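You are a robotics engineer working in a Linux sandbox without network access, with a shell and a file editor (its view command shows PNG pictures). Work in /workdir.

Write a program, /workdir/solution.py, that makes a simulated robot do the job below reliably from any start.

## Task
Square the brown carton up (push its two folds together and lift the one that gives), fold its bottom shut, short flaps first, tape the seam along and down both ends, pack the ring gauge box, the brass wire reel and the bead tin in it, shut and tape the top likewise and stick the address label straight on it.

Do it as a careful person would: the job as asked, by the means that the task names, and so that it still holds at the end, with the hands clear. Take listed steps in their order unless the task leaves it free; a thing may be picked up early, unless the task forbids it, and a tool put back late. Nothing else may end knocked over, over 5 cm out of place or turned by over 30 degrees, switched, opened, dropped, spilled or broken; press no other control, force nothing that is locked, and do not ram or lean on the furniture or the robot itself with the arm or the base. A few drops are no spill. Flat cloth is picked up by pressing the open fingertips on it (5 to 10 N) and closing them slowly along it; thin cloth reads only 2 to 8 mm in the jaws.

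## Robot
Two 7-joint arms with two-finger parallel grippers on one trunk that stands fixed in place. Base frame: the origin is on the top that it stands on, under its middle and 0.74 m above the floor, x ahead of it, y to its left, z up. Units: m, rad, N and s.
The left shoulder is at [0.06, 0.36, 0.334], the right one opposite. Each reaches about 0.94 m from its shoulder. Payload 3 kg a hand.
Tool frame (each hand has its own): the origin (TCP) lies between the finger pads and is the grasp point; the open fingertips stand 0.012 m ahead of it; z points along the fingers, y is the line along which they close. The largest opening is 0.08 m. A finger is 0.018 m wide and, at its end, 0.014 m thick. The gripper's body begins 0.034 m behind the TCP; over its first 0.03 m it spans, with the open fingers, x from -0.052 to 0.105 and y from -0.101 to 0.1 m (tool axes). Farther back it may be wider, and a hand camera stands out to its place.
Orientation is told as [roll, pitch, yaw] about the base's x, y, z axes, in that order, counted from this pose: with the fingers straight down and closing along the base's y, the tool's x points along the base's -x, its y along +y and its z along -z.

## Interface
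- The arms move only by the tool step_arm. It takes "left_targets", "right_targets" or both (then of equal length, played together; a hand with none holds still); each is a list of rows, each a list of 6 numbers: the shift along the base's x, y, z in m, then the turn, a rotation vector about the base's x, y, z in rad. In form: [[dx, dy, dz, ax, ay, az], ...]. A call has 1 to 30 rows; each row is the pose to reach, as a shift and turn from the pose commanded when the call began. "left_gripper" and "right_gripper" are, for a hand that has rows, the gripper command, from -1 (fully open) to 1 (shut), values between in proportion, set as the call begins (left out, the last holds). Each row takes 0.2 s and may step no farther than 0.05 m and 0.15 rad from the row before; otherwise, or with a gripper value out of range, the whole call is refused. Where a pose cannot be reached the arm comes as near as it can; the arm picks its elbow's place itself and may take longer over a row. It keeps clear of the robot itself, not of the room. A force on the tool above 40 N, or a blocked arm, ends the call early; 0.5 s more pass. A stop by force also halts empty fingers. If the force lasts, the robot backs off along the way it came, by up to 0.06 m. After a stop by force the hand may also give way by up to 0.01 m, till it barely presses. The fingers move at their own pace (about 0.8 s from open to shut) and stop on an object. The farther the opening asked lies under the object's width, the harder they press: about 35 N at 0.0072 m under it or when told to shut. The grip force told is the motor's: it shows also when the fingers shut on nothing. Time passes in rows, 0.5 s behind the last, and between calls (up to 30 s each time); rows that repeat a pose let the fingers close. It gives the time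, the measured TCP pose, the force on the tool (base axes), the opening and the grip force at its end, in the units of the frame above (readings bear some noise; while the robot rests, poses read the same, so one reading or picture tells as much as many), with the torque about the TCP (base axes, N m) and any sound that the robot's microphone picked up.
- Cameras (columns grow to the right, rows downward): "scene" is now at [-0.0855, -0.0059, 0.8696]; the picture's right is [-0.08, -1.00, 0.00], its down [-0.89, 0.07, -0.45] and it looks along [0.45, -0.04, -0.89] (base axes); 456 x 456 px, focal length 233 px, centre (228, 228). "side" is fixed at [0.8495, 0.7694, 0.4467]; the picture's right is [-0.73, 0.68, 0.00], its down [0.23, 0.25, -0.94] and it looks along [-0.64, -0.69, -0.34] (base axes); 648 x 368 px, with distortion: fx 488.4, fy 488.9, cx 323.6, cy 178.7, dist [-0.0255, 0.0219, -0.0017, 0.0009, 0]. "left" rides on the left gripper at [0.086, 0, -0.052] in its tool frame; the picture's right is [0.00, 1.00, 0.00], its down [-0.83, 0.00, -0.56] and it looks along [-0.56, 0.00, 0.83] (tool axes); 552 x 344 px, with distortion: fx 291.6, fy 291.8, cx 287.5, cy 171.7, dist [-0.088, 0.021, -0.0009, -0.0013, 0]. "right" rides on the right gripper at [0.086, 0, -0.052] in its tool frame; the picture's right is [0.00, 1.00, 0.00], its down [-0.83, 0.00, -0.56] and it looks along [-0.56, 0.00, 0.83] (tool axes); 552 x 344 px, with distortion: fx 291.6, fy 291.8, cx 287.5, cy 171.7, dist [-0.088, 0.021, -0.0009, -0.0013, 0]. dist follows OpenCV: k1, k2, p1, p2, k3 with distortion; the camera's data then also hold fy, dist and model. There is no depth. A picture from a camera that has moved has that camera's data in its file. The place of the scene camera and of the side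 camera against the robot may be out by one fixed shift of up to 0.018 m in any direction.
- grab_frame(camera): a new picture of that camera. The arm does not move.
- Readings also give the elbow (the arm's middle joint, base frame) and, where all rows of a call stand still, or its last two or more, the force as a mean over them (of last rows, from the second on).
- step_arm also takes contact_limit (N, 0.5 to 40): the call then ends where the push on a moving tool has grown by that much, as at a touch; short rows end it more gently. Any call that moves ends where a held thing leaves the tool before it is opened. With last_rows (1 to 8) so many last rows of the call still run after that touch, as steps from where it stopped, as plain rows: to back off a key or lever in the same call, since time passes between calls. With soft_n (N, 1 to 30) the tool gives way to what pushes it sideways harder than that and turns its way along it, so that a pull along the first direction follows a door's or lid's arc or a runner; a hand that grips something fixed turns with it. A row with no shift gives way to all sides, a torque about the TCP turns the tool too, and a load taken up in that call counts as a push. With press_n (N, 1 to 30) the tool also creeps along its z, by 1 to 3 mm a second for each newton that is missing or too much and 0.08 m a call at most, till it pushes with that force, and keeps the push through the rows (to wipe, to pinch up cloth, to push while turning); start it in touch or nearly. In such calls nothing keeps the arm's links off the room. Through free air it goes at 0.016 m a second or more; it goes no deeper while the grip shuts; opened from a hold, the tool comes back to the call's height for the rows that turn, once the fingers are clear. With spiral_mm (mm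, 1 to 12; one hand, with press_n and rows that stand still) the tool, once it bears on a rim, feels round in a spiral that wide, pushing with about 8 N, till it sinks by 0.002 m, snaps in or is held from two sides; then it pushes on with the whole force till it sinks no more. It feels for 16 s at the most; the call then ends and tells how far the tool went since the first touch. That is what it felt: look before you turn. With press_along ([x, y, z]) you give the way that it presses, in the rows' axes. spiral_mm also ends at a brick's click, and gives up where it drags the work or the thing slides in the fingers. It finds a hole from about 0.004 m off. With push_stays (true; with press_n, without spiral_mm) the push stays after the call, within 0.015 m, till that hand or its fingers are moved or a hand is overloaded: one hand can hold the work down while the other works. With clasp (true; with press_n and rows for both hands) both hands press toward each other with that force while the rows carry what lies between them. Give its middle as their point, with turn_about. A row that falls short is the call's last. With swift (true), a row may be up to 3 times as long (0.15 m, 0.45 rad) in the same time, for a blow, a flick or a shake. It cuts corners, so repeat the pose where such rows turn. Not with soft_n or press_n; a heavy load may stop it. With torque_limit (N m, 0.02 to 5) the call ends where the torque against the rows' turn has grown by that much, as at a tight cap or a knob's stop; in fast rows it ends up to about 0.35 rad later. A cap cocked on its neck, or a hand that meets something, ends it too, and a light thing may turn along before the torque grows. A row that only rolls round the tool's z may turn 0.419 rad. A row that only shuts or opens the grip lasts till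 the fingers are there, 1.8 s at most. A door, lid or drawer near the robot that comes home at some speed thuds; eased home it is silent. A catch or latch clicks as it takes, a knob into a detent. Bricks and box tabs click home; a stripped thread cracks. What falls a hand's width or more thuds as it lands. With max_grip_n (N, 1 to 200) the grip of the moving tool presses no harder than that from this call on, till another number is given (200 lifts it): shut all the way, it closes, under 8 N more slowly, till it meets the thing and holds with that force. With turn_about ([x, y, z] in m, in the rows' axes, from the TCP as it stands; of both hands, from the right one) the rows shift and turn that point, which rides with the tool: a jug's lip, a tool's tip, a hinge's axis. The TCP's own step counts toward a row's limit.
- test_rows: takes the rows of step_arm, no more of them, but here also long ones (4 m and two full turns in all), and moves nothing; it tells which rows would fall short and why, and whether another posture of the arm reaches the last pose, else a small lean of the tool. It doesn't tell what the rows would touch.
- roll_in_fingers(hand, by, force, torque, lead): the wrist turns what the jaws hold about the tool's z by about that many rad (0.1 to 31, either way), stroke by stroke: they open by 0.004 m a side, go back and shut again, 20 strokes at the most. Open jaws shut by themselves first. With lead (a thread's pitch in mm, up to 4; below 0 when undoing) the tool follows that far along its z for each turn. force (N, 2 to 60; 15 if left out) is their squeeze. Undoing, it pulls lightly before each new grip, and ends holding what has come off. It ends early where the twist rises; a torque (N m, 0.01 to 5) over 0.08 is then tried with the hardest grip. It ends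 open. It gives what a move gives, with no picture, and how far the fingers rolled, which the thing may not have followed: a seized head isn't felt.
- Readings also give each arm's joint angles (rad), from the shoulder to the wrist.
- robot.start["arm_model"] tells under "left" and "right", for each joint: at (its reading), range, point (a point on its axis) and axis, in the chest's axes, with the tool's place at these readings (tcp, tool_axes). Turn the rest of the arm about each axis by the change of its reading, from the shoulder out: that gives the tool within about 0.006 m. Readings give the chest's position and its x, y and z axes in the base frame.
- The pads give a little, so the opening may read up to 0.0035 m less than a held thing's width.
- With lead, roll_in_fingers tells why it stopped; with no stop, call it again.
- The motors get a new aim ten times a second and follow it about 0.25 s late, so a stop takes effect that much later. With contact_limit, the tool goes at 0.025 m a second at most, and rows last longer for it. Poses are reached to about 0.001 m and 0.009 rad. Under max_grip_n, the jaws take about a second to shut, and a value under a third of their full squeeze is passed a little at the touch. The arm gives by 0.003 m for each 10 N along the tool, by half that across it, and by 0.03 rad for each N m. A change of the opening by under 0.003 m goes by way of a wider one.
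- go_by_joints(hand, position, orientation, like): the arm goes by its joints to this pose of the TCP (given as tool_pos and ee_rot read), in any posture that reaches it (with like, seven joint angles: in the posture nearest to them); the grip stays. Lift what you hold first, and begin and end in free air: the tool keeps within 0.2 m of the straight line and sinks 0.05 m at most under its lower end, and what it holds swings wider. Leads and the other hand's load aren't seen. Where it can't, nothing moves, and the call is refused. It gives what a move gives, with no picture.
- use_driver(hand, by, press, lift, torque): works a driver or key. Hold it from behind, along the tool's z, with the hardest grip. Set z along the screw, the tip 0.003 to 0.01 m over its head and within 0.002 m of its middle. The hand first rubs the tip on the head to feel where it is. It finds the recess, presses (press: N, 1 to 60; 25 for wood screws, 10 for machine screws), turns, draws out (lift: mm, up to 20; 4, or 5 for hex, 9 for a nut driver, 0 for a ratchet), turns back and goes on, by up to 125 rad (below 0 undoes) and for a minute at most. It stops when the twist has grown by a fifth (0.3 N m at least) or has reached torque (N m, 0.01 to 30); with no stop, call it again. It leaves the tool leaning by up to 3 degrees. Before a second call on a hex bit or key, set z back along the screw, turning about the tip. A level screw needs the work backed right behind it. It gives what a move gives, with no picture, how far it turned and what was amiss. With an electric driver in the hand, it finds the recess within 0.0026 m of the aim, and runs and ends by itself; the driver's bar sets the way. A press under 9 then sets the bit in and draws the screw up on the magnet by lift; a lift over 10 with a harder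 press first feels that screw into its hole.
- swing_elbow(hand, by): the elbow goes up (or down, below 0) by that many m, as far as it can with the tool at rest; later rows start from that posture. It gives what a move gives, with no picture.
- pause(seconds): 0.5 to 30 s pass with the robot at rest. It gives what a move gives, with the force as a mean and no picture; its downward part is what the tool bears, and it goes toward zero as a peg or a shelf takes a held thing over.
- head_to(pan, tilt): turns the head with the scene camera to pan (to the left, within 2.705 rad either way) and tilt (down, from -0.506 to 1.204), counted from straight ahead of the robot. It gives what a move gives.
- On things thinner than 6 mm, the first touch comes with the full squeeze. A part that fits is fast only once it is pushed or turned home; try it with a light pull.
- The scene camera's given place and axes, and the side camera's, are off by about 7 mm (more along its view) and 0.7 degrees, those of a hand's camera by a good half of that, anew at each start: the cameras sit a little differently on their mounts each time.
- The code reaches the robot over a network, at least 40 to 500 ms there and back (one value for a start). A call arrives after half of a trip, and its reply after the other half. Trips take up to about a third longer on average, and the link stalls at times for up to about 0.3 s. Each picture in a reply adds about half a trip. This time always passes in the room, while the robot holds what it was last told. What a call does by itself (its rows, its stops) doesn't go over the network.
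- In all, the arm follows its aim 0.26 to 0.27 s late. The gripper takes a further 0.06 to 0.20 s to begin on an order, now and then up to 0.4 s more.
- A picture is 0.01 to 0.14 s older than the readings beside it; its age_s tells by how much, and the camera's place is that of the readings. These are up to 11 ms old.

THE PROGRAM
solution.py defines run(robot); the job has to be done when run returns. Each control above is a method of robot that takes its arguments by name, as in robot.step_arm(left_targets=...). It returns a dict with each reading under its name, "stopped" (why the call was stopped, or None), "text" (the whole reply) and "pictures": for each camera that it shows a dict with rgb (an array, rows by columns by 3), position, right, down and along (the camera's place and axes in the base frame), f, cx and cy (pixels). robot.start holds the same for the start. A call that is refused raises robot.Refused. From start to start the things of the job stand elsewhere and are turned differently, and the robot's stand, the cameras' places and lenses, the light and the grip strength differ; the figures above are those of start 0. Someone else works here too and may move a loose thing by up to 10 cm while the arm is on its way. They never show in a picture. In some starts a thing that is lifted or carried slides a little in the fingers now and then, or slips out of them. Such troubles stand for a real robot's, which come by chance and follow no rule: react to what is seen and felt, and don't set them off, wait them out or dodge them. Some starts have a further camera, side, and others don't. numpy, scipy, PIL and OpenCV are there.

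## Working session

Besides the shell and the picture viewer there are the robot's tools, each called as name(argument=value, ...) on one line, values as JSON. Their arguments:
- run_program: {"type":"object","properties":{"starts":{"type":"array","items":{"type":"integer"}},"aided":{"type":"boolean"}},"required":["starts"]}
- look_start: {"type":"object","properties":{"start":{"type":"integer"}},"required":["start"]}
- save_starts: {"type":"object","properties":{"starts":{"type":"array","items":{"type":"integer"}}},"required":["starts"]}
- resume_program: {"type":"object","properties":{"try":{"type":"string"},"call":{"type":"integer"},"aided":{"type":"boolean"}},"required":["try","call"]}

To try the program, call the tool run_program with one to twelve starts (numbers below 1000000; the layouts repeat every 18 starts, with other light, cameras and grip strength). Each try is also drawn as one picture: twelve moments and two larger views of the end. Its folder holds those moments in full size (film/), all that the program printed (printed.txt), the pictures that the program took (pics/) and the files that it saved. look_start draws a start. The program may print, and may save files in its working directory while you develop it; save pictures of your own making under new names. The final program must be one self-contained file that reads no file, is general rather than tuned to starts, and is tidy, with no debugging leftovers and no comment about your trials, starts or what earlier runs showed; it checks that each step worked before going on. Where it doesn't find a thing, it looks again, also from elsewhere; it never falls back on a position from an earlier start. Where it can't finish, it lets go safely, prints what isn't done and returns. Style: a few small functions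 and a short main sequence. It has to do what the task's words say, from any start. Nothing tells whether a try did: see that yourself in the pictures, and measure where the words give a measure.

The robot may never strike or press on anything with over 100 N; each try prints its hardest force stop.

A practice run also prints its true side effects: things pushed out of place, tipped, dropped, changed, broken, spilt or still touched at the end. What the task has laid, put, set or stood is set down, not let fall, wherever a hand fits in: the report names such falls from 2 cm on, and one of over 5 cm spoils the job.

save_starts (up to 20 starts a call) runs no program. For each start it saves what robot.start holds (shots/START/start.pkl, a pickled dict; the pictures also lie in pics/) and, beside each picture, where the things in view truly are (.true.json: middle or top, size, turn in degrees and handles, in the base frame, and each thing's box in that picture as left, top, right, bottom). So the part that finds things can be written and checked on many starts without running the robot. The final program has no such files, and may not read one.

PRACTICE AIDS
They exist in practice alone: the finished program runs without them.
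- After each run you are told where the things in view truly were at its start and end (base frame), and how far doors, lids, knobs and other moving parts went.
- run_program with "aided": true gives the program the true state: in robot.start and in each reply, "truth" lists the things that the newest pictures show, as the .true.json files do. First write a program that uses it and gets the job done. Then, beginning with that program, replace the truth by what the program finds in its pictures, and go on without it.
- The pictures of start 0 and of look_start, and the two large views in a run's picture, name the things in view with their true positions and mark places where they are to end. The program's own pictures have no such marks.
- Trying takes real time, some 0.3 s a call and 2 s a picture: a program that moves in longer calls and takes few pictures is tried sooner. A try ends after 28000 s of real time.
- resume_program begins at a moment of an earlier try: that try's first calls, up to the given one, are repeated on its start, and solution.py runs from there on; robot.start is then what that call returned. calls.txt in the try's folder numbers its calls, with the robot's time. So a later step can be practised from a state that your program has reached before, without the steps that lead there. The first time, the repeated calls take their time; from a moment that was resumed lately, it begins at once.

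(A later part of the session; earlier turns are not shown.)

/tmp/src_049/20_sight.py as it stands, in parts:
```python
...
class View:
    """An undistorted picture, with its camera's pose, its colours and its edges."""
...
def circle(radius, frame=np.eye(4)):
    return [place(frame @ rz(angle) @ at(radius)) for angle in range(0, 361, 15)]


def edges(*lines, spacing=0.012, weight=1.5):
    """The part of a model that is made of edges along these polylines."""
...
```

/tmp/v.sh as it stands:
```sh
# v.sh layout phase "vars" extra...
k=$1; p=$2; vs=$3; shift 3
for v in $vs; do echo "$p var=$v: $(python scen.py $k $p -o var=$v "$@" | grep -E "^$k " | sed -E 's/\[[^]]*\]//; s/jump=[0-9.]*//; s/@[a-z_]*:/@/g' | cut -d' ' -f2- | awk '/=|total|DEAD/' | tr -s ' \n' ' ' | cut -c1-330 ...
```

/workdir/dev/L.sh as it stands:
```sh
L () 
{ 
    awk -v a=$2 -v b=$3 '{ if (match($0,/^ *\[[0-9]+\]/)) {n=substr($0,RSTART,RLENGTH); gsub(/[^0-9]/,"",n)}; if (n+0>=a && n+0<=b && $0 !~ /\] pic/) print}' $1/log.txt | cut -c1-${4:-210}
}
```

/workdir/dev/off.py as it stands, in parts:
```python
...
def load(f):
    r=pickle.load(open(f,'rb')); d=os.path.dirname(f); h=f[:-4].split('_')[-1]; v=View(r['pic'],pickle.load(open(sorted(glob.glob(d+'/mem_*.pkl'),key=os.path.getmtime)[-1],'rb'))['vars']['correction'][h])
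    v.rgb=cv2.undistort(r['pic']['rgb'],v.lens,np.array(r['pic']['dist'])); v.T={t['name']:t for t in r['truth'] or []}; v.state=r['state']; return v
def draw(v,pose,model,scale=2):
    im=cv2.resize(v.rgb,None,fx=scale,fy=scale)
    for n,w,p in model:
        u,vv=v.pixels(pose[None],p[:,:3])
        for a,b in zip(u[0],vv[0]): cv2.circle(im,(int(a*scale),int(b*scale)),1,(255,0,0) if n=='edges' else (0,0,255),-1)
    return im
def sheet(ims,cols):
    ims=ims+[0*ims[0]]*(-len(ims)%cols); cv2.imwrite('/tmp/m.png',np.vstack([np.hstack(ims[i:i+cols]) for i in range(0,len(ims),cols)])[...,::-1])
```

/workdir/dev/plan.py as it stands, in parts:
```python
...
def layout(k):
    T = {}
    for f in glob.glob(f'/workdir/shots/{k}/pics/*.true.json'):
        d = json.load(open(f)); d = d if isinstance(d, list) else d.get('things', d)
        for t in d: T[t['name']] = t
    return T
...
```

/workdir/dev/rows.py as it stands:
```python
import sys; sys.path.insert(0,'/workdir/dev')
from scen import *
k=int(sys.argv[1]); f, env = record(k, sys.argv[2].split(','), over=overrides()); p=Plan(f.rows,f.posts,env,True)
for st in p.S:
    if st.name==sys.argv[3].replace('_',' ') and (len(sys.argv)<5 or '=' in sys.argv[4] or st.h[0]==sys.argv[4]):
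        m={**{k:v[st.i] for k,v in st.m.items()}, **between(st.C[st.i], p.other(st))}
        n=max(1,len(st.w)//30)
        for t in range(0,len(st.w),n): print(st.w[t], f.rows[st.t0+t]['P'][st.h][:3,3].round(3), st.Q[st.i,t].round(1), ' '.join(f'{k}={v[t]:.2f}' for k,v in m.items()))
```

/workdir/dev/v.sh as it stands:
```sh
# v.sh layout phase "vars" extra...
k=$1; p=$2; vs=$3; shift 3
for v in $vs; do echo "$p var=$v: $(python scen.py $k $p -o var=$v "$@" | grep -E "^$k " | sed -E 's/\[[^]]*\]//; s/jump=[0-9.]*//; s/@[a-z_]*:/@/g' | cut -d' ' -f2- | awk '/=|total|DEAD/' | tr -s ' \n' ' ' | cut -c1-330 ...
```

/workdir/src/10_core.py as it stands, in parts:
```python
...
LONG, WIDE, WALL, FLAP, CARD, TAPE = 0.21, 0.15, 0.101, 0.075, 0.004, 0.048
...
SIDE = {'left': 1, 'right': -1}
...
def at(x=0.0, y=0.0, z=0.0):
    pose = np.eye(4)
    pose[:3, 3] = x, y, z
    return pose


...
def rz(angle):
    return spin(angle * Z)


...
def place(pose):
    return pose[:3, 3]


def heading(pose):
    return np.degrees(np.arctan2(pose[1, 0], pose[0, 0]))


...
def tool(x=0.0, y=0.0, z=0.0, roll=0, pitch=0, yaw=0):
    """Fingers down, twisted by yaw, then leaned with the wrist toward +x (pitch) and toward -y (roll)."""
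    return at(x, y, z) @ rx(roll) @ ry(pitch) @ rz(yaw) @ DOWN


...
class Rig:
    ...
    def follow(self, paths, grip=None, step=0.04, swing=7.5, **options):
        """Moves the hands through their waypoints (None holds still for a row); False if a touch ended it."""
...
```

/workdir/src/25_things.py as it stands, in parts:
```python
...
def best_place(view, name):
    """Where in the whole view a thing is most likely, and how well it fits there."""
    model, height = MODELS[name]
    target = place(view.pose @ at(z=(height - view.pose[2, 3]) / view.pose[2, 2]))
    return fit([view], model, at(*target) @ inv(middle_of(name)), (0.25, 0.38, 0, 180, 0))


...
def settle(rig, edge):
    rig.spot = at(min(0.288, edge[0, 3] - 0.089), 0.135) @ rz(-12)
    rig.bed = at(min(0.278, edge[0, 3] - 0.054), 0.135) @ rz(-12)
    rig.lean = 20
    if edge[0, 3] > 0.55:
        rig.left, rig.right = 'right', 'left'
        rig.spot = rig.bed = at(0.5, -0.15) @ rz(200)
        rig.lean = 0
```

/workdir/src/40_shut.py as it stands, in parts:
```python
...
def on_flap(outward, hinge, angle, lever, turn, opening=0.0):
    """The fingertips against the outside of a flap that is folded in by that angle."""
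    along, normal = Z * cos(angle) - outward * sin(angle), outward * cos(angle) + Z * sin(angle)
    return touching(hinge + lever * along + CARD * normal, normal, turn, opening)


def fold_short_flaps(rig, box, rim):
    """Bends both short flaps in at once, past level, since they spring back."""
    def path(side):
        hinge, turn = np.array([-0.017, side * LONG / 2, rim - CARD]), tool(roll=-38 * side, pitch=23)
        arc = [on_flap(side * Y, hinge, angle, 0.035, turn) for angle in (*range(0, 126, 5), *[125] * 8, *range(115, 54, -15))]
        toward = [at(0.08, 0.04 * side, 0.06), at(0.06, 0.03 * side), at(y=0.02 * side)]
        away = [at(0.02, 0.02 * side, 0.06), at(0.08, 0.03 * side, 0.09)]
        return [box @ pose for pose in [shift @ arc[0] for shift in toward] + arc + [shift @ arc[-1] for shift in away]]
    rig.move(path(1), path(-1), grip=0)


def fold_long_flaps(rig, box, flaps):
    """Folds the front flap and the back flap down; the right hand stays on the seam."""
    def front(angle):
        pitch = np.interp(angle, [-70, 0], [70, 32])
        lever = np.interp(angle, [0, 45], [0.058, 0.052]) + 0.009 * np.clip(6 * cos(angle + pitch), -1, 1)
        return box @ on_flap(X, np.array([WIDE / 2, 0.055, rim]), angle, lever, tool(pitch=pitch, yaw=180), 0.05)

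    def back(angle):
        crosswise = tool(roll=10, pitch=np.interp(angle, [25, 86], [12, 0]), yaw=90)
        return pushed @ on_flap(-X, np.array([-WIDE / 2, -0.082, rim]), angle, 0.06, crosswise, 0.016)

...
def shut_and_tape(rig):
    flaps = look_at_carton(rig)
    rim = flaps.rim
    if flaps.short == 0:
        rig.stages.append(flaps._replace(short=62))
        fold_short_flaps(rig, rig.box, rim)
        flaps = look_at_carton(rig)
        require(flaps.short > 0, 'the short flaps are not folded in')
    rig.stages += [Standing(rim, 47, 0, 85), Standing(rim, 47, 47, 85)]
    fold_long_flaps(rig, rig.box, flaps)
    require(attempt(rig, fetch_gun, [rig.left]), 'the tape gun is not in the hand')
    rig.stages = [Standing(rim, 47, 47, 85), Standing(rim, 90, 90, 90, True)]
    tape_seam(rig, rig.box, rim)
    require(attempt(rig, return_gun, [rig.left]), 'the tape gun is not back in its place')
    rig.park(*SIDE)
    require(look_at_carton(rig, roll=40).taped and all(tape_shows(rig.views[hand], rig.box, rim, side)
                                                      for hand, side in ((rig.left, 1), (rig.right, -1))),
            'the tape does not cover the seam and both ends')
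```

```bash
cd /workdir/runs; grep -n "flat carton\|\] slide" 056_start119/log.txt 056_start121/log.txt | cut -c1-200; . ../dev/L.sh; L 056_start119 6 16 150
```

```text
056_start119/log.txt:10:   fit best_place flat carton [0.1538, 0.151, 0.0] yaw -30.8 shear 0.0 score 0.63
056_start119/log.txt:11:   fit best_place flat carton [0.1293, 0.1033, -0.0] yaw -209.1 shear -0.0 score 0.30
056_start119/log.txt:23:   fit glance flat carton [0.1538, 0.152, 0.0] yaw -30.9 shear 0.0 score 0.59
056_start119/log.txt:24:   fit glance flat carton [0.2328, 0.285, 0.0] yaw -210.8 shear -0.0 score 0.54
056_start119/log.txt:33:   fit glance flat carton [0.2703, 0.1379, 0.0] yaw -13.7 shear 0.0 score 0.60
056_start119/log.txt:34:   fit glance flat carton [0.3063, 0.2891, 0.0] yaw -193.0 shear 0.0 score 0.55
056_start119/log.txt:36:   [16] slide backb=0 backt=0 backW=178 frontb=0 frontt=0 leftb=0 leftt=0 leftW=2 rightb=0 tin/148 ([0.273, 0.144, 0.002], 77.0, 0) ([0.317, 0.134, 0.079], 77.0)
056_start121/log.txt:10:   fit best_place flat carton [0.1548, 0.1461, 0.0] yaw 6.4 shear -0.0 score 0.57
056_start121/log.txt:11:   fit best_place flat carton [0.162, 0.0845, -0.0] yaw -173.2 shear 0.0 score 0.35
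056_start121/log.txt:23:   fit glance flat carton [0.1541, 0.146, 0.0] yaw 5.9 shear -0.0 score 0.54
056_start121/log.txt:24:   fit glance flat carton [0.1374, 0.2941, 0.0] yaw -173.6 shear -0.0 score 0.48
056_start121/log.txt:33:   fit glance flat carton [0.2665, 0.1389, 0.0] yaw -10.8 shear 0.0 score 0.64
056_start121/log.txt:34:   fit glance flat carton [0.2948, 0.2869, 0.0] yaw -190.7 shear -0.0 score 0.59
056_start121/log.txt:36:   [16] slide backb=0 backt=0 backW=178 frontb=0 frontt=0 leftb=0 leftt=0 leftW=2 tin/-18 ([0.266, 0.137, 0.002], 79.0, 0) ([0.31, 0.128, 0.079], 79.0)
[6] st4 L p=[0.2935 0.2184 0.2928] F=[-0.1 -0.1 -0.7] T=[-0.0 -0.0 0.0] o=0.0798 q=[0.2 -0.3 0.1 2.5 0.3 1.7 0.2]  
   fit glance flat carton [0.1538, 0.152, 0.0] yaw -30.9 shear 0.0 score 0.59
   fit glance flat carton [0.2328, 0.285, 0.0] yaw -210.8 shear -0.0 score 0.54
[8] st7 L p=[0.4801 0.3621 0.3327] F=[0.3 -0.5 0.4] T=[-0.0 0.0 -0.0] o=0.0798 q=[0.0 -0.4 -0.0 2.5 -0.0 1.1 0.0]  
[9] st19 R p=[0.1684 0.1773 0.0431] F=[-0.3 -0.3 -0.2] T=[0.0 -0.0 0.0] o=0.08 q=[0.9 0.6 0.4 2.2 -0.5 0.5 0.7]  
[10] st5 R p=[0.1698 0.1776 0.0242] F=[-0.6 -2.6 8.2] T=[-0.0 -0.0 0.0] o=0.08 q=[0.9 0.6 0.4 2.2 -0.6 0.5 0.7]  
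[11] st16 R p=[0.2832 0.1664 0.0242] F=[-4.4 0.4 14.7] T=[0.1 0.0 0.1] o=0.0796 q=[0.7 0.7 0.5 2.1 -0.6 0.5 0.2]  
[12] st4 R p=[0.2855 0.1626 0.1704] F=[-0.3 -1.1 0.9] T=[0.0 0.0 -0.0] o=0.0802 q=[0.5 0.4 0.7 2.1 -0.3 0.8 0.0]  
[13] st15 R p=[0.4798 -0.363 0.3294] F=[-0.5 0.2 0.7] T=[0.0 0.0 0.0] o=0.0802 q=[-0.2 -0.4 0.1 2.5 0.1 1.0 -0.1]  
[14] st6 L p=[0.3875 0.2127 0.2946] F=[-0.1 -0.4 0.9] T=[-0.0 -0.0 -0.0] o=0.0798 q=[0.2 -0.1 0.1 2.2 0.2 1.7 0.2]  
   fit glance flat carton [0.2703, 0.1379, 0.0] yaw -13.7 shear 0.0 score 0.60
   fit glance flat carton [0.3063, 0.2891, 0.0] yaw -193.0 shear 0.0 score 0.55
   [16] slide backb=0 backt=0 backW=178 frontb=0 frontt=0 leftb=0 leftt=0 leftW=2 rightb=0 tin/148 ([0.273, 0.144, 0.002], 77.0, 0) ([0.317, 0.134, 0.
-- give_way
```

```bash
cd /workdir
python - <<'E'
import re
p='/workdir/src/40_shut.py'; s=open(p).read()
a=s.index('def fold_short_flaps'); b=s.index('def fold_long_flaps')
s=s[:a]+'''def fold_short_flaps(rig, box, rim):
    """Bends both short flaps in at once, past level, since they spring back."""
    def move(steps):
        rig.follow({hand: [box @ at(x, side * y, z) @ on_flap(side * Y, np.array([-0.017, side * LONG / 2, rim - CARD]), angle, 0.035, tool(roll=-38 * side, pitch=23))
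                           for angle, x, y, z in steps] for hand, side in SIDE.items()}, grip=0)

    box, ahead = box @ rz(90 - 90 * rig.front), np.interp(box[0, 3], [0.3, 0.5], [0.08, 0])
    move([(0, ahead, 0.04, 0.06), (0, 0.75 * ahead, 0.03, 0), (0, 0, 0.012, 0)])
    move([(angle, 0, 0, 0) for angle in (*range(0, 126, 5), *[125] * 8, *range(115, 54, -15))] + [(55, ahead / 4, 0.02, 0.06), (55, ahead, 0.03, 0.09)])


'''+s[b:]
s=s.replace('''    if flaps.short == 0:
        rig.stages.append''','''    if flaps.front <= 0:
        rig.stages.append''')
open(p,'w').write(s)
p='/workdir/src/25_things.py'; s=open(p).read()
s=s.replace("    rig.lean = 20\n","    rig.lean, rig.front = 20, 1\n").replace("""        rig.spot = rig.bed = at(0.5, -0.15) @ rz(200)
        rig.lean = 0""","""        rig.spot, rig.bed = at(0.52, -0.09) @ rz(200), at(0.52, -0.14) @ rz(200)
        rig.lean, rig.front = 0, -1""")
open(p,'w').write(s)
E
cd dev; cat vk.py | head -70; for p in short pack stick; do sh v.sh 3 $p "0 1"; done
```

```text
"""vectorised kinematics, sphere model and posture optimiser (right arm; left by mirroring)"""
import numpy as np
from scipy.spatial.transform import Rotation as Rot
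LO = np.array([-2.862, -1.728, -2.862, 0.105, -2.862, -0.576, -3.648]); HI = np.array([2.862, 1.728, 2.862, 3.037, 2.862, 3.124, 2.077])
S0 = np.array([.06, -.36, .334]); M4 = np.diag([1., -1, 1, 1]); M3 = np.array([1., -1, 1])
def Rz(a):
    c, s = np.cos(a), np.sin(a); R = np.zeros(np.shape(a) + (3, 3)); R[..., 0, 0] = R[..., 1, 1] = c; R[..., 1, 0] = s; R[..., 0, 1] = -s; R[..., 2, 2] = 1; return R
def Ry(a):
    c, s = np.cos(a), np.sin(a); R = np.zeros(np.shape(a) + (3, 3)); R[..., 0, 0] = R[..., 2, 2] = c; R[..., 0, 2] = s; R[..., 2, 0] = -s; R[..., 1, 1] = 1; return R
def chain(q):
    R1 = Rz(q[..., 0]); R2 = R1 @ Ry(q[..., 1]); R3 = R2 @ Rz(q[..., 2]); E = S0 + R3 @ [.0825, 0, .316]
    R4 = R3 @ Ry(q[..., 3]); W = E + R4 @ [-.0825, 0, .384]; R5 = R4 @ Rz(q[..., 4]); R6 = R5 @ Ry(q[..., 5])
    F = W - .088 * R6[..., 0]; R7 = R6 @ Rz(q[..., 6]); T = F + .207 * R7[..., 2]; S = S0 + 0 * E
    return T, R7, np.stack([S, S, S, E, W, W, F], -2), np.stack([R1[..., 2], R1[..., 1], R2[..., 2], R3[..., 1], R4[..., 2], R5[..., 1], R6[..., 2]], -2)
def jac(q):
    T, R, P, A = chain(q); return T, R, np.concatenate([np.cross(A, T[..., None, :] - P), A], -1).swapaxes(-1, -2)
def mir(h, P): return P if h == 'right' else M4 @ P @ M4
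def fk(h, q):
    T, R, *_ = chain(np.asarray(q, float)); P = np.eye(4); P[:3, :3] = R; P[:3, 3] = T; return mir(h, P)
def family(h, P, ds=0.2, n=1500, lim=(2.0, 2.2)):
    P = mir(h, P); p, R = P[:3, 3], P[:3, :3]; a, b = np.hypot(.0825, .316), np.hypot(.0825, .384); off = np.arctan2(.0825, .316) + np.arctan2(.0825, .384)
    q7 = np.linspace(LO[6], HI[6], n); R6 = R @ Rz(-q7); W = p - .207 * R[:, 2] + .088 * R6[..., 0] - S0
    out = []
    with np.errstate(invalid='ignore'):
        q4 = np.arccos(((W * W).sum(1) - a * a - b * b) / (2 * a * b)) + off
        w4 = Ry(-q4) @ [.0825, 0, .316] + [-.0825, 0, .384]; w6 = np.einsum('nji,nj->ni', R6, W); s5 = np.arcsin(-w6[:, 1] / w4[:, 0])
        for q5 in (s5, (2 * np.pi - s5) % (2 * np.pi) - np.pi):
            w5 = np.einsum('nij,nj->ni', Rz(-q5), w4); q6 = (np.arctan2(w5[:, 0], w5[:, 2]) - np.arctan2(w6[:, 0], w6[:, 2]) + 1) % (2 * np.pi) - 1
            R3 = R6 @ Ry(-q6) @ Rz(-q5) @ Ry(-q4)
            for sg in (1, -1):
                out.append(np.c_[np.arctan2(sg * R3[:, 1, 2], sg * R3[:, 0, 2]), sg * np.arccos(np.clip(R3[:, 2, 2], -1, 1)), np.arctan2(sg * R3[:, 2, 1], -sg * R3[:, 2, 0]), q4, q5, q6, q7])
        Q = np.vstack(out); Q = Q[((Q >= LO) & (Q <= HI)).all(1)]
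    Q = Q[(abs(Q[:, 0]) < lim[0]) & (abs(Q[:, 2]) < lim[1])]; keep = []
    while len(Q): keep.append(Q[0]); Q = Q[np.linalg.norm(Q - Q[0], axis=1) > ds]
    return np.array(keep).reshape(-1, 7)
def track(h, q, poses, step=.025):
    """q (N,7) -> Q (N,T,7), smallest singular value (N,T), error (N,T)"""
    q = np.array(q, float); out, sv, err = [], [], []; prev = None; W = np.array([1, 1, 1, .3, .3, .3])[:, None]
    for P in poses:
        P = mir(h, P)
        if prev is not None and np.allclose(P, prev, atol=1e-6): out.append(q); sv.append(sv[-1]); err.append(err[-1]); continue
        prev = P if prev is None else prev
        a = Rot.from_matrix(P[:3, :3] @ prev[:3, :3].T).as_rotvec(); d = P[:3, 3] - prev[:3, 3]; n = int(max(np.linalg.norm(d) / step, np.linalg.norm(a) / (3 * step))) + 1
        for i in [*range(1, n + 1), n]:
            T, R, J = jac(q); D = (Rot.from_rotvec(a * i / n).as_matrix() @ prev[:3, :3]) @ R.swapaxes(1, 2)
            e = np.c_[prev[:3, 3] + d * i / n - T, (D[:, 2, 1] - D[:, 1, 2]) / 2, (D[:, 0, 2] - D[:, 2, 0]) / 2, (D[:, 1, 0] - D[:, 0, 1]) / 2]
            dq = (J.swapaxes(1, 2) @ np.linalg.solve(J @ J.swapaxes(1, 2) + 2e-5 * np.eye(6), e[..., None]))[..., 0]; q = q + np.clip(dq, -.4, .4)
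        JW = J * W; out.append(q); sv.append(np.sqrt(np.abs(np.linalg.eigvalsh(JW @ JW.swapaxes(1, 2))[:, 0]))); err.append(np.linalg.norm(e[:, :3], axis=1)); prev = P
    return np.stack(out, 1), np.stack(sv, 1), np.stack(err, 1)
LINKS = [('base', .095, 2), ('l1', .065, 3), ('l2', .062, 3), ('l3', .062, 3), ('l4', .06, 3), ('l5', .06, 2), ('l5b', .04, 3), ('l6', .055, 2), ('l7', .048, 3), ('l7b', .03, 1), ('hand', .032, 5), ('cam', .02, 2), ('box', .02, 1), ('fing', .012, 2)]
NAME = np.array([n for n, r, k in LINKS for _ in range(k)]); RAD = np.array([r for n, r, k in LINKS for _ in range(k)], 'f')
def idx(*names): return np.flatnonzero(np.isin(NAME, names))
def spheres(h, q, opening=.04):
    T, R, P, A = chain(q); S, E, W, F = (P[..., i, :] for i in (0, 3, 4, 6)); a = [A[..., i, :] for i in range(7)]; x, y, z = (R[..., i] for i in range(3)); o = np.asarray(opening)[..., None] / 2 + .008
    seg = {'base': (S * [1, 1, 0], S * [1, 1, .3]), 'l1': (S * [1, 1, .42], S), 'l2': (S - .06 * a[1], S + .06 * a[1]), 'l3': (S + .07 * a[2], S + .24 * a[2]), 'l4': (E - .06 * a[3], E + .06 * a[3]),
           'l5': (W - .31 * a[4], W - .21 * a[4]), 'l5b': (W - .2 * a[4] - .08 * a[5], W - .08 * a[5]), 'l6': (W - .07 * a[5], W + .01 * a[5]), 'l7': (F - .04 * z, F + .08 * z), 'l7b': (F + .082 * z + .06 * x,) * 2,
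           'hand': (T - .075 * y - .065 * z, T + .075 * y - .065 * z), 'cam': (T + .05 * x - .075 * z, T + .09 * x - .06 * z), 'box': (T - .037 * x - .065 * z,) * 2, 'fing': (T - o * y - .005 * z, T + o * y - .005 * z)}
    C = np.stack([seg[n][0] + (seg[n][1] - seg[n][0]) * t for n, r, k in LINKS for t in np.linspace(0, 1, k)], -2).astype('f')
    return C if h == 'right' else C * M3.astype('f')
POLE = np.array([(-.09 * t, 0, .85 * t, .025) for t in np.linspace(0, 1, 24)] + [(x, 0, .085, .035) for x in (-.06, 0, .06)] + [(0, 0, .02, .05)], 'f')
def gaps(A, ra, B, rb):
    d = (A * A).sum(-1)[..., :, None] + (B * B).sum(-1)[..., None, :] - 2 * A @ B.swapaxes(-1, -2)
    return np.sqrt(np.maximum(d, 0)) - ra[:, None] - rb
def boxgap(C, r, frame, size):
    L = np.abs((C - frame[:3, 3]) @ frame[:3, :3]) - np.divide(size, 2)
    return np.linalg.norm(np.maximum(L, 0), axis=-1) + np.minimum(L.max(-1), 0) - r
FAR, NEAR, HAND, FORE = idx('l5b', 'l6', 'l7', 'l7b', 'hand', 'cam', 'box', 'fing'), idx('base', 'l1', 'l2'), idx('hand', 'cam', 'box'), idx('l5', 'l5b')
ARM = idx('base', 'l1', 'l2', 'l3', 'l4', 'l5', 'l5b', 'l6', 'l7', 'l7b'); MOV = idx('l3', 'l4', 'l5', 'l5b', 'l6', 'l7', 'l7b'); ALLH = idx('hand', 'cam', 'box', 'fing'); ALL = np.r_[MOV, ALLH]
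def pair(A, i, B, j): return gaps(A[..., i, :], RAD[i], B[..., j, :], RAD[j]).min((-1, -2))
def pole(A): return gaps(A[..., ALL, :], RAD[ALL], POLE[:, :3], POLE[:, 3]).min((-1, -2))
short var=0: total 1.0 
short var=1: park L lim4=0.030@768 sv=0.008@768 err=-0.234@769 arms=-0.080@768 cross=-0.033@768 park R arms=-0.080@768 cross=-0.033@768 total 3426.9 
pack var=0: park L env=0.001@574 park R pole=-0.013@1044 env=-0.046@1063 arms=-0.096@1046 cross=-0.059@1039 park L arms=-0.096@1046 cross=-0.059@1039 total 70.5 
pack var=1: park L env=0.001@574 park R pole=-0.013@1044 env=-0.046@1063 arms=-0.096@1046 cross=-0.059@1039 park L arms=-0.096@1046 cross=-0.059@1039 total 70.5 
stick var=0: park L lim7=-1.217@269 sv=0.037@269 pole=-0.028@551 arms=0.026@1115 cross=0.011@1121 park R sv=0.040@1115 arms=0.026@1115 cross=0.011@1121 total 64.5 
stick var=1: park L sv=0.041@1115 err=-0.010@1123 arms=-0.048@551 cross=-0.067@551 park R lim7=-1.334@1097 sv=0.003@551 err=-0.009@551 pole=-0.054@551 arms=-0.048@551 cross=-0.067@551 total 129.7 
```

```bash
cd /workdir; cat src/*.py > /tmp/all.py; for n in 1039 1044 1046 1063 551 1115 1121 1097 269 574; do echo "$n: $(sed -n ${n}p /tmp/all.py | cut -c1-150)"; done; python - <<'E'
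import sys; sys.path.insert(0,'/workdir/dev')
from plan import *
for k in (3,4,5):
    print(k, {n:(t['centre'],t['yaw'],t.get('size')) for n,t in layout(k).items() if 'flap' not in n and 'wall' not in n and 'inside' not in n})
E
cd dev; python rows.py 3 pack park r | cut -c1-200
```

```text
1039:         rig.go('right', beyond('right', backed(grip, 0.08), 0.04, 0.12), backed(grip, 0.08))
1044:         if rig.go('right', grip, step=0.004, contact_limit=5) and abs(rig.grip('right', 0) - width) < 0.006:
1046:             rig.go('right', backed(grip, 0.04), beyond('right', backed(grip, 0.04), 0.05, 0.17))
1063:     rig.go('right', in_carton(rig, name, height), step=0.002, contact_limit=3)
551:         rig.go(hand, *path, grip=opening)
1115:     rig.go(rig.left, shifted(rig.box, finger(-0.08, 0.06), 0.05), finger(-0.05, 0.025), finger(-0.045, 0.008), finger(-0.045, 0.003))
1121:         rig.go(rig.left, raised(rig.pose(rig.left), 0.012), finger(x, 0.012), finger(x, 0.003))
1097:     rig.go(rig.right, on_label(label, 0.049, 0.014), step=0.008)
269:             self.follow({hand: [PARKED[hand]] for hand in hands}, grip=OPEN)
574:         rig.follow({hand: [viewpoint(middle, distance, roll=2 - roll * side, pitch=pitch + 5 * side)] for hand, side in SIDE.items()}, grip=OPEN)
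3 {'ring gauge box': ([0.057, 0.128, 0.019], 179.0, [0.085, 0.045, 0.03]), 'brass wire reel': ([0.101, 0.212, 0.017], 179.0, [0.05, 0.05, 0.026]), 'bead tin': ([0.015, 0.214, 0.018], 179.0, [0.047, 0.047, 0.028]), 'address label': ([0.27, 0.08, 0.075], -90.0, [0.076, 0.114, 0.0]), 'carton leaflet': ([0.516, -0.26, 0.133], -90.0, [0.42, 0.193, 0.265]), 'label feeder': ([0.296, 0.08, 0.038], -90.0, [0.12, 0.118, 0.075])}
4 {'brown carton': ([0.083, -0.171, 0.002], -103.0, [0.21, 0.101, 0.004]), 'ring gauge box': ([0.086, 0.197, 0.019], 1.0, [0.085, 0.045, 0.03]), 'brass wire reel': ([0.046, 0.11, 0.017], 1.0, [0.05, 0.05, 0.026]), 'bead tin': ([0.132, 0.113, 0.018], 1.0, [0.047, 0.047, 0.028]), 'address label': ([0.25, 0.057, 0.075], -105.0, [0.076, 0.114, 0.0]), 'carton leaflet': ([0.513, -0.234, 0.133], -82.0, [0.42, 0.193, 0.265]), 'label feeder': ([0.275, 0.05, 0.038], -105.0, [0.12, 0.118, 0.075]), 'red tape gun': ([0.145, -0.546, 0.029], -3.0, [0.307, 0.125, 0.058])}
5 {'brown carton': ([0.06, 0.162, 0.002], 151.0, [0.21, 0.101, 0.004]), 'ring gauge box': ([0.315, 0.031, 0.019], 31.0, [0.085, 0.045, 0.03]), 'brass wire reel': ([0.322, -0.064, 0.017], 31.0, [0.05, 0.05, 0.026]), 'bead tin': ([0.396, -0.02, 0.018], 31.0, [0.047, 0.047, 0.028]), 'address label': ([0.16, -0.09, 0.075], 104.0, [0.076, 0.114, 0.0]), 'picking tray': ([0.338, -0.008, 0.006], 31.0, [0.18, 0.18, 0.012])}
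start [ 0.48 -0.36  0.33] [-0.1 -0.4  0.1  2.5  0.   1.  -0. ] lim=0.56 sv=0.16 err=-0.00 own=0.24 fore=0.10 pole=0.22 env=0.14 arms=0.47 cross=0.57
look_at_carton:574 [ 0.51 -0.27  0.34] [ 0.  -0.1 -0.   2.1  0.4  1.5 -0.2] lim=0.90 sv=0.15 err=-0.00 own=0.27 fore=0.09 pole=0.27 env=0.11 arms=0.38 cross=0.31
park:269 [ 0.52 -0.24  0.35] [ 0.  -0.  -0.   2.   0.5  1.6 -0.2] lim=0.99 sv=0.15 err=-0.00 own=0.27 fore=0.09 pole=0.28 env=0.09 arms=0.46 cross=0.38
see_items:1024 [ 0.47 -0.18  0.34] [ 0.1 -0.   0.1  2.1  0.5  1.6 -0.1] lim=0.92 sv=0.15 err=-0.00 own=0.27 fore=0.10 pole=0.26 env=0.11 arms=0.47 cross=0.42
see_items:1024 [0.32 0.05 0.29] [0.4 0.2 0.3 2.  0.6 1.6 0.5] lim=1.02 sv=0.15 err=-0.00 own=0.28 fore=0.08 pole=0.23 env=0.16 arms=0.24 cross=0.18
pick:1039 [0.16 0.18 0.25] [0.7 0.3 0.5 2.  0.6 1.2 0.9] lim=1.01 sv=0.13 err=-0.00 own=0.28 fore=0.08 pole=0.18 env=0.18 arms=0.09 cross=0.06
pick:1039 [0.07 0.13 0.11] [0.9 0.3 0.5 2.4 0.4 0.5 1.1] lim=0.63 sv=0.11 err=-0.00 own=0.23 fore=0.08 pole=0.04 env=0.11 arms=0.08 cross=0.05
pick:1046 [0.06 0.15 0.14] [1.  0.3 0.5 2.3 0.4 0.6 1.2] lim=0.69 sv=0.11 err=-0.00 own=0.24 fore=0.08 pole=0.06 env=0.15 arms=0.06 cross=0.04
stow:1061 [0.19 0.09 0.24] [ 0.8 -0.   0.4  2.3  0.4  1.   0.9] lim=0.70 sv=0.14 err=-0.00 own=0.24 fore=0.08 pole=0.14 env=0.19 arms=0.15 cross=0.10
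stow:1061 [ 0.42 -0.06  0.24] [0.5 0.1 0.1 2.2 0.2 1.2 0.3] lim=0.83 sv=0.15 err=-0.00 own=0.28 fore=0.09 pole=0.22 env=0.15 arms=0.31 cross=0.25
stow:1062 [ 0.49 -0.1   0.1 ] [0.4 0.4 0.1 2.1 0.1 0.9 0.1] lim=0.89 sv=0.14 err=-0.00 own=0.30 fore=0.09 pole=0.26 env=0.00 arms=0.37 cross=0.30
stow:1066 [ 0.49 -0.1   0.15] [0.4 0.3 0.1 2.1 0.1 1.  0.1] lim=0.90 sv=0.14 err=-0.00 own=0.30 fore=0.09 pole=0.25 env=0.06 arms=0.36 cross=0.30
see_items:1024 [ 0.41 -0.02  0.25] [0.5 0.2 0.2 2.  0.3 1.4 0.3] lim=1.02 sv=0.14 err=-0.00 own=0.30 fore=0.08 pole=0.23 env=0.14 arms=0.27 cross=0.21
see_items:1024 [0.24 0.18 0.27] [0.7 0.5 0.3 1.7 0.7 1.6 0.8] lim=1.20 sv=0.13 err=-0.00 own=0.32 fore=0.08 pole=0.19 env=0.17 arms=0.10 cross=0.02
pick:1039 [0.03 0.26 0.2 ] [1.2 0.5 0.4 1.7 0.  1.2 0.8] lim=1.18 sv=0.11 err=-0.00 own=0.37 fore=0.08 pole=0.09 env=0.21 arms=-0.09 cross=-0.03
pick:1044 [0.01 0.21 0.03] [1.2 0.7 0.4 1.9 0.  0.8 0.8] lim=1.01 sv=0.13 err=-0.00 own=0.34 fore=0.08 pole=0.07 env=0.07 arms=-0.03 cross=-0.01
stow:1061 [0.05 0.25 0.24] [1.2 0.4 0.4 1.7 0.1 1.3 0.8] lim=1.28 sv=0.12 err=-0.00 own=0.36 fore=0.08 pole=0.09 env=0.23 arms=-0.07 cross=-0.05
stow:1061 [0.26 0.07 0.24] [0.8 0.1 0.2 2.2 0.2 1.2 0.4] lim=0.83 sv=0.15 err=-0.00 own=0.28 fore=0.08 pole=0.19 env=0.19 arms=0.15 cross=0.15
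stow:1061 [ 0.48 -0.1   0.24] [ 0.6  0.1 -0.   2.1  0.1  1.2  0.1] lim=0.92 sv=0.14 err=-0.00 own=0.29 fore=0.09 pole=0.23 env=0.14 arms=0.36 cross=0.30
stow:1063 [ 0.48 -0.1   0.06] [ 0.6  0.5 -0.   2.2  0.2  0.8  0. ] lim=0.87 sv=0.14 err=-0.00 own=0.28 fore=0.09 pole=0.25 env=-0.03 arms=0.39 cross=0.31
is_packed:1070 [ 0.5  -0.09  0.24] [ 0.6  0.1 -0.   2.1  0.1  1.1  0.1] lim=0.92 sv=0.14 err=-0.00 own=0.29 fore=0.09 pole=0.23 env=0.14 arms=0.36 cross=0.30
see_items:1024 [0.35 0.08 0.26] [0.7 0.3 0.1 1.9 0.5 1.5 0.5] lim=1.16 sv=0.14 err=-0.00 own=0.31 fore=0.08 pole=0.20 env=0.16 arms=0.19 cross=0.13
pick:1039 [0.19 0.21 0.25] [0.9 0.4 0.3 1.8 0.5 1.3 0.6] lim=1.25 sv=0.13 err=-0.00 own=0.32 fore=0.08 pole=0.15 env=0.18 arms=0.06 cross=0.05
pick:1039 [0.11 0.24 0.17] [ 1.2  0.4  0.3  1.9 -0.1  0.9  0.5] lim=1.14 sv=0.13 err=-0.00 own=0.35 fore=0.08 pole=0.09 env=0.15 arms=-0.04 cross=-0.02
pick:1046 [0.1  0.22 0.07] [ 1.2  0.6  0.3  2.  -0.1  0.7  0.5] lim=1.04 sv=0.14 err=-0.00 own=0.34 fore=0.08 pole=0.09 env=0.07 arms=-0.03 cross=-0.02
stow:1061 [0.17 0.22 0.24] [ 1.1  0.3  0.3  1.9 -0.   1.1  0.4] lim=1.11 sv=0.13 err=-0.00 own=0.34 fore=0.08 pole=0.12 env=0.20 arms=0.03 cross=-0.03
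stow:1061 [0.38 0.04 0.24] [0.9 0.1 0.  2.2 0.1 1.  0.2] lim=0.80 sv=0.15 err=-0.00 own=0.28 fore=0.09 pole=0.20 env=0.16 arms=0.20 cross=0.17
stow:1061 [ 0.53 -0.09  0.17] [ 0.6  0.3 -0.1  2.2  0.1  0.8  0.1] lim=0.88 sv=0.14 err=-0.00 own=0.28 fore=0.09 pole=0.23 env=0.08 arms=0.36 cross=0.30
stow:1066 [ 0.53 -0.09  0.1 ] [ 0.6  0.4 -0.1  2.2  0.2  0.7  0. ] lim=0.87 sv=0.14 err=-0.00 own=0.28 fore=0.09 pole=0.24 env=0.01 arms=0.37 cross=0.30
park:269 [ 0.51 -0.19  0.27] [ 0.6 -0.1 -0.2  2.3  0.   1.   0.1] lim=0.72 sv=0.15 err=-0.00 own=0.26 fore=0.09 pole=0.25 env=0.17 arms=0.45 cross=0.40
park:272 [ 0.48 -0.36  0.33] [-0.  -0.4  0.   2.5  0.   1.  -0. ] lim=0.56 sv=0.16 err=-0.00 own=0.24 fore=0.10 pole=0.22 env=0.21 arms=0.47 cross=0.57
```

```bash
cd /workdir/runs; ls -d *start3 *start21 *start22 *start23 *start4 *start5 2>/dev/null; for d in *start21 *start22 *start23; do ls $d/*.pkl | grep "/p" | tr '\n' ' ' | sed "s#$d/##g"; echo; done; cat ../dev/off.py; python - <<'E'
from PIL import Image
ims=[Image.open(f'/workdir/shots/{k}/pics/000_side.png') for k in (3,4,5,13)]
m=Image.new('RGB',(1296,736)); [m.paste(i,(648*(j%2),368*(j//2))) for j,i in enumerate(ims)]; m.save('/tmp/m.png')
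E
```

```text
040_start21
040_start22
040_start23
047_start3
055_start3
p002_collect_left.pkl p003_collect_right.pkl p004_collect_scene.pkl p006_collect_left.pkl p007_collect_right.pkl p009_collect_left.pkl p010_collect_right.pkl 
p002_collect_left.pkl p003_collect_right.pkl p004_collect_scene.pkl p006_collect_left.pkl p007_collect_right.pkl p009_collect_left.pkl p010_collect_right.pkl 
p002_collect_left.pkl p003_collect_right.pkl p004_collect_scene.pkl p006_collect_left.pkl p007_collect_right.pkl p009_collect_left.pkl p010_collect_right.pkl 
"""offline helpers on stored runs"""
import glob,pickle,re,numpy as np,cv2,os
np.set_printoptions(precision=4,suppress=True,linewidth=200)
G={}; exec(compile(''.join(open(f).read() for f in sorted(glob.glob('/workdir/src/*.py'))),'src','exec'),G)
globals().update({k:v for k,v in G.items() if k[0]!='_'})
def mem(d,ph): return pickle.load(open(f'{d}/mem_{ph}.pkl','rb'))['vars']
def pics(d,ph,cam): return sorted(glob.glob(f'{d}/p*_{ph}_{cam}.pkl'))
def load(f):
    r=pickle.load(open(f,'rb')); d=os.path.dirname(f); h=f[:-4].split('_')[-1]; v=View(r['pic'],pickle.load(open(sorted(glob.glob(d+'/mem_*.pkl'),key=os.path.getmtime)[-1],'rb'))['vars']['correction'][h])
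    v.rgb=cv2.undistort(r['pic']['rgb'],v.lens,np.array(r['pic']['dist'])); v.T={t['name']:t for t in r['truth'] or []}; v.state=r['state']; return v
def draw(v,pose,model,scale=2):
    im=cv2.resize(v.rgb,None,fx=scale,fy=scale)
    for n,w,p in model:
        u,vv=v.pixels(pose[None],p[:,:3])
        for a,b in zip(u[0],vv[0]): cv2.circle(im,(int(a*scale),int(b*scale)),1,(255,0,0) if n=='edges' else (0,0,255),-1)
    return im
def sheet(ims,cols):
    ims=ims+[0*ims[0]]*(-len(ims)%cols); cv2.imwrite('/tmp/m.png',np.vstack([np.hstack(ims[i:i+cols]) for i in range(0,len(ims),cols)])[...,::-1])
```

View /tmp/m.png

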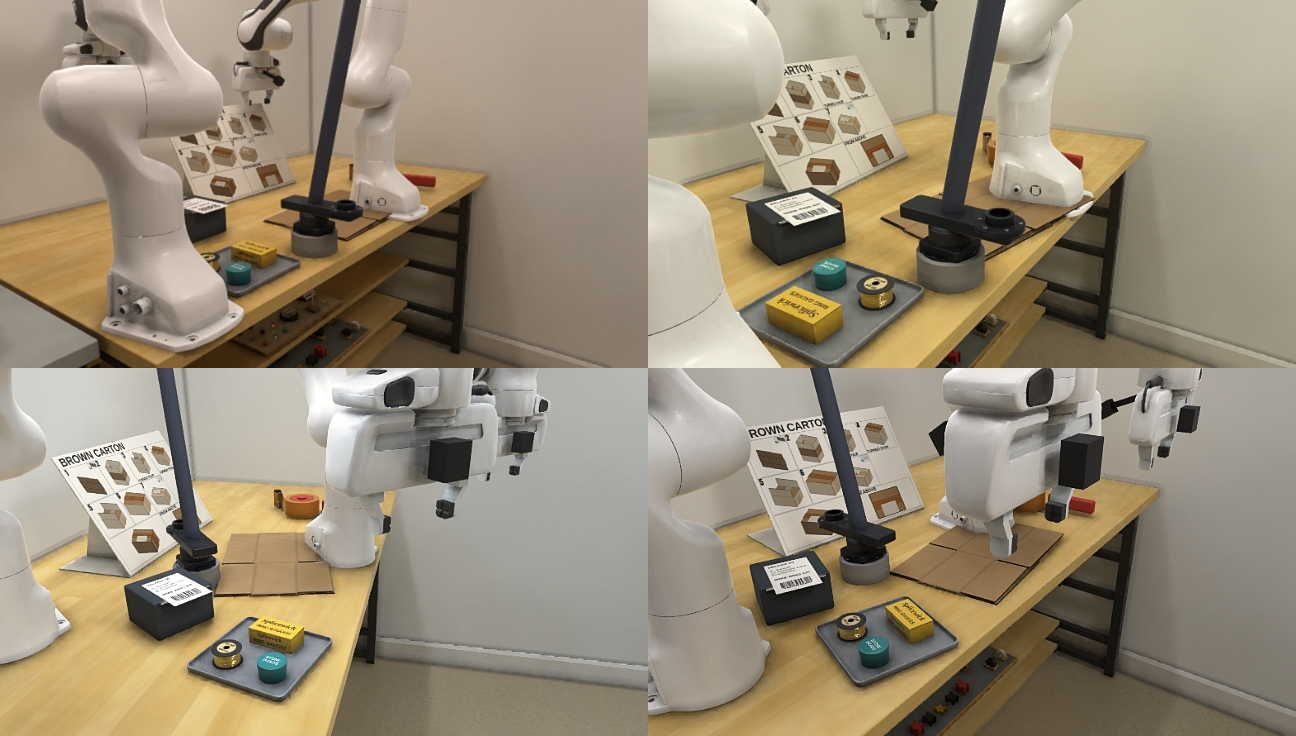

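```bash
cd /workdir/dev; python - <<'E'
from off import *
def boxm(x0,x1,y0,y1,z0,z1):
    r=lambda z:[(x0,y0,z),(x1,y0,z),(x1,y1,z),(x0,y1,z),(x0,y0,z)]
    return edges(r(z0),r(z1),spacing=0.003)
M=[boxm(-.075,.075,-.025,.025,.075,.095),edges(circle(.05,at(z=.04)),spacing=.003),edges([(0,0,0),(-.09,0,.85)],spacing=.003)]
for s in (1,-1): M+=[boxm(-.09,.13,s*.36-.095,s*.36+.095,0,.002),edges(circle(.06,at(.06,s*.36,.14)),spacing=.003)]
ims=[]
for f in ('040_start21/p002_collect_left','040_start21/p003_collect_right','040_start22/p006_collect_left','040_start22/p010_collect_right'):
    r=pickle.load(open(f'/workdir/runs/{f}.pkl','rb')); v=View(r['pic'],np.eye(4)); v.rgb=cv2.undistort(r['pic']['rgb'],v.lens,np.array(r['pic']['dist'])); ims.append(cv2.resize(draw(v,np.eye(4),M,2),None,fx=.75,fy=.75,interpolation=cv2.INTER_AREA))
sheet(ims,2)
E
```

```text
(no output)
```

View /tmp/m.png

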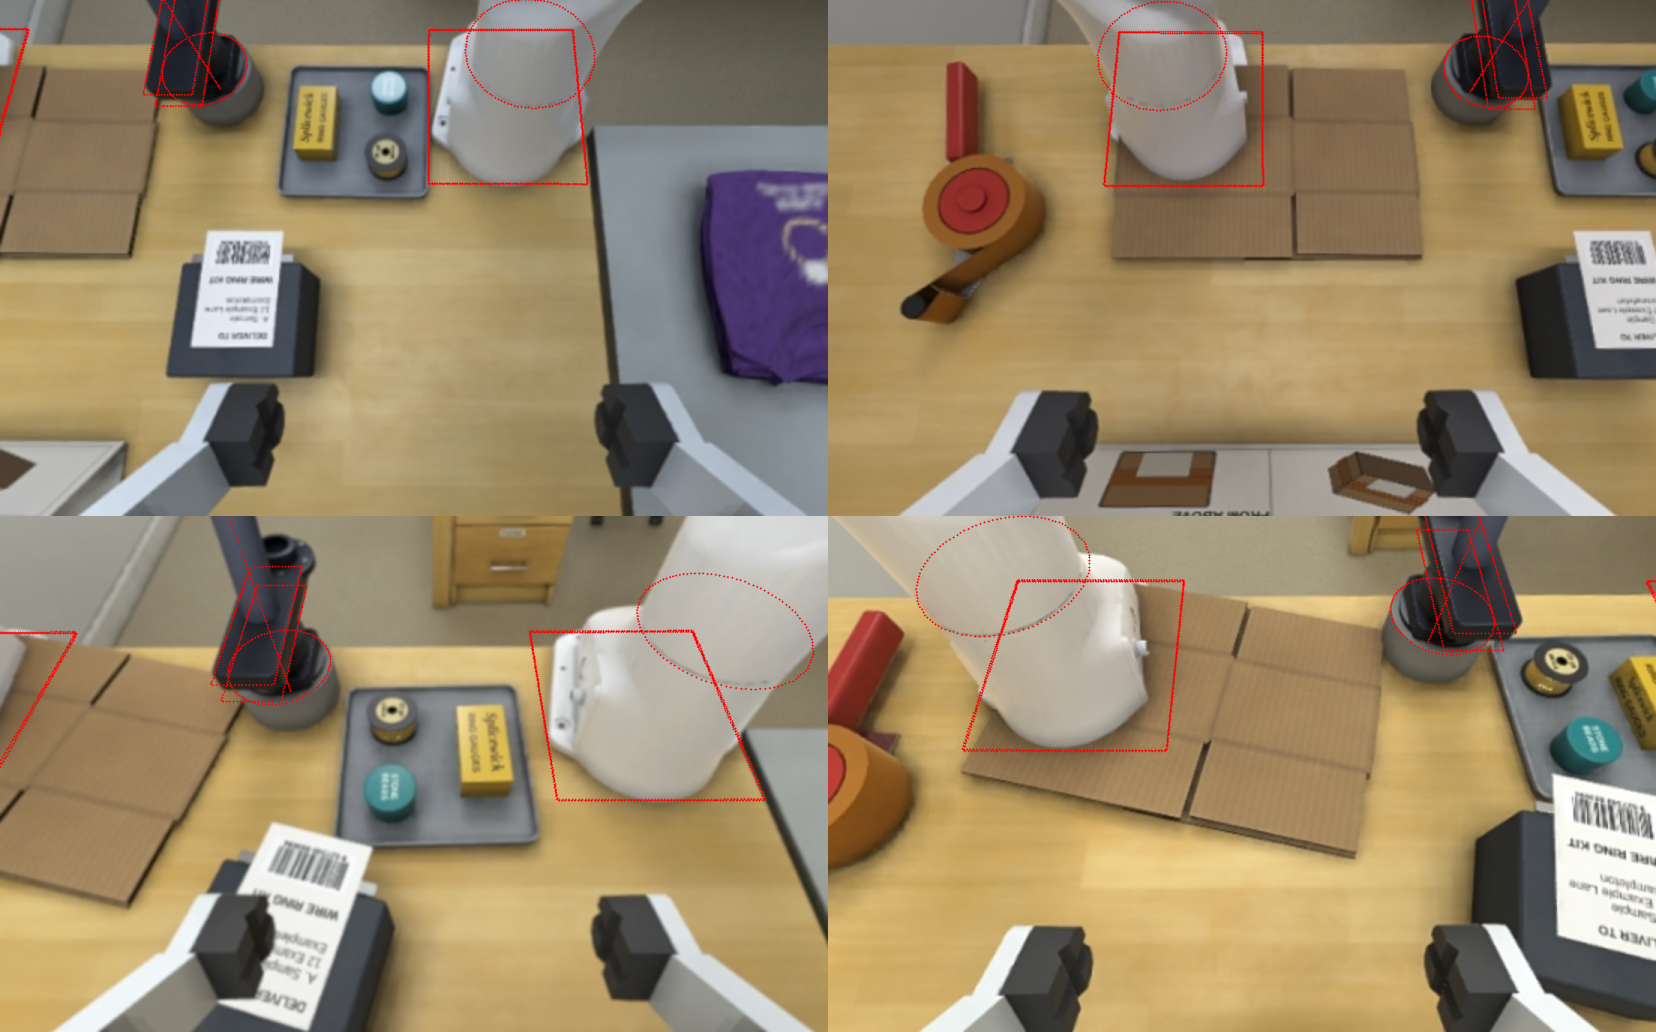

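```bash
cd /workdir/dev; python - <<'E'
from off import *
ims=[]
for d in ('040_start21','040_start22','040_start23','047_start3'):
  for f in sorted(glob.glob(f'/workdir/runs/{d}/p*[lr][ei]*t.pkl'))[:8]:
    r=pickle.load(open(f,'rb'))
    try: v=View(r['pic'],np.eye(4))
    except Trouble: print(f[-30:],'no table'); continue
    v.rgb=cv2.undistort(r['pic']['rgb'],v.lens,np.array(r['pic']['dist'])); o=''
    for n in ('tape gun','leaflet','flat carton'):
        P,s=best_place(v,n)
        if s>.33: o+=f' {n} {place(P)[:2].round(3)} {heading(P):.0f} s={s:.2f};'
    print(f[14:44],o)
    if d=='040_start23': ims.append(v.rgb)
sheet(ims,3)
E
```

```text
040_start21/p002_collect_left. 
040_start21/p003_collect_right  tape gun [ 0.283 -0.605] -170 s=0.89; flat carton [ 0.098 -0.188] -179 s=0.53;
040_start21/p006_collect_left. 
040_start21/p007_collect_right  tape gun [ 0.283 -0.61 ] -170 s=0.74; flat carton [ 0.098 -0.189] 179 s=0.39;
040_start21/p009_collect_left. 
040_start21/p010_collect_right  flat carton [ 0.098 -0.188] 180 s=0.52;
040_start22/p002_collect_left. 
040_start22/p003_collect_right  tape gun [ 0.289 -0.597] 177 s=0.91; flat carton [ 0.089 -0.177] 168 s=0.48;
040_start22/p006_collect_left.  flat carton [ 0.052 -0.304] -13 s=0.33;
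040_start22/p007_collect_right  tape gun [ 0.288 -0.599] 177 s=0.68;
040_start22/p009_collect_left. 
040_start22/p010_collect_right  tape gun [ 0.289 -0.594] 177 s=0.45; flat carton [ 0.089 -0.17 ] 167 s=0.50;
040_start23/p002_collect_left. 
040_start23/p003_collect_right  flat carton [ 0.059 -0.535] -46 s=0.36;
040_start23/p006_collect_left.  flat carton [0.052 0.165] 62 s=0.44;
040_start23/p007_collect_right 
040_start23/p009_collect_left.  tape gun [-0.369  0.433] 45 s=0.38; leaflet [0.022 0.668] -135 s=0.35;
040_start23/p010_collect_right 
```

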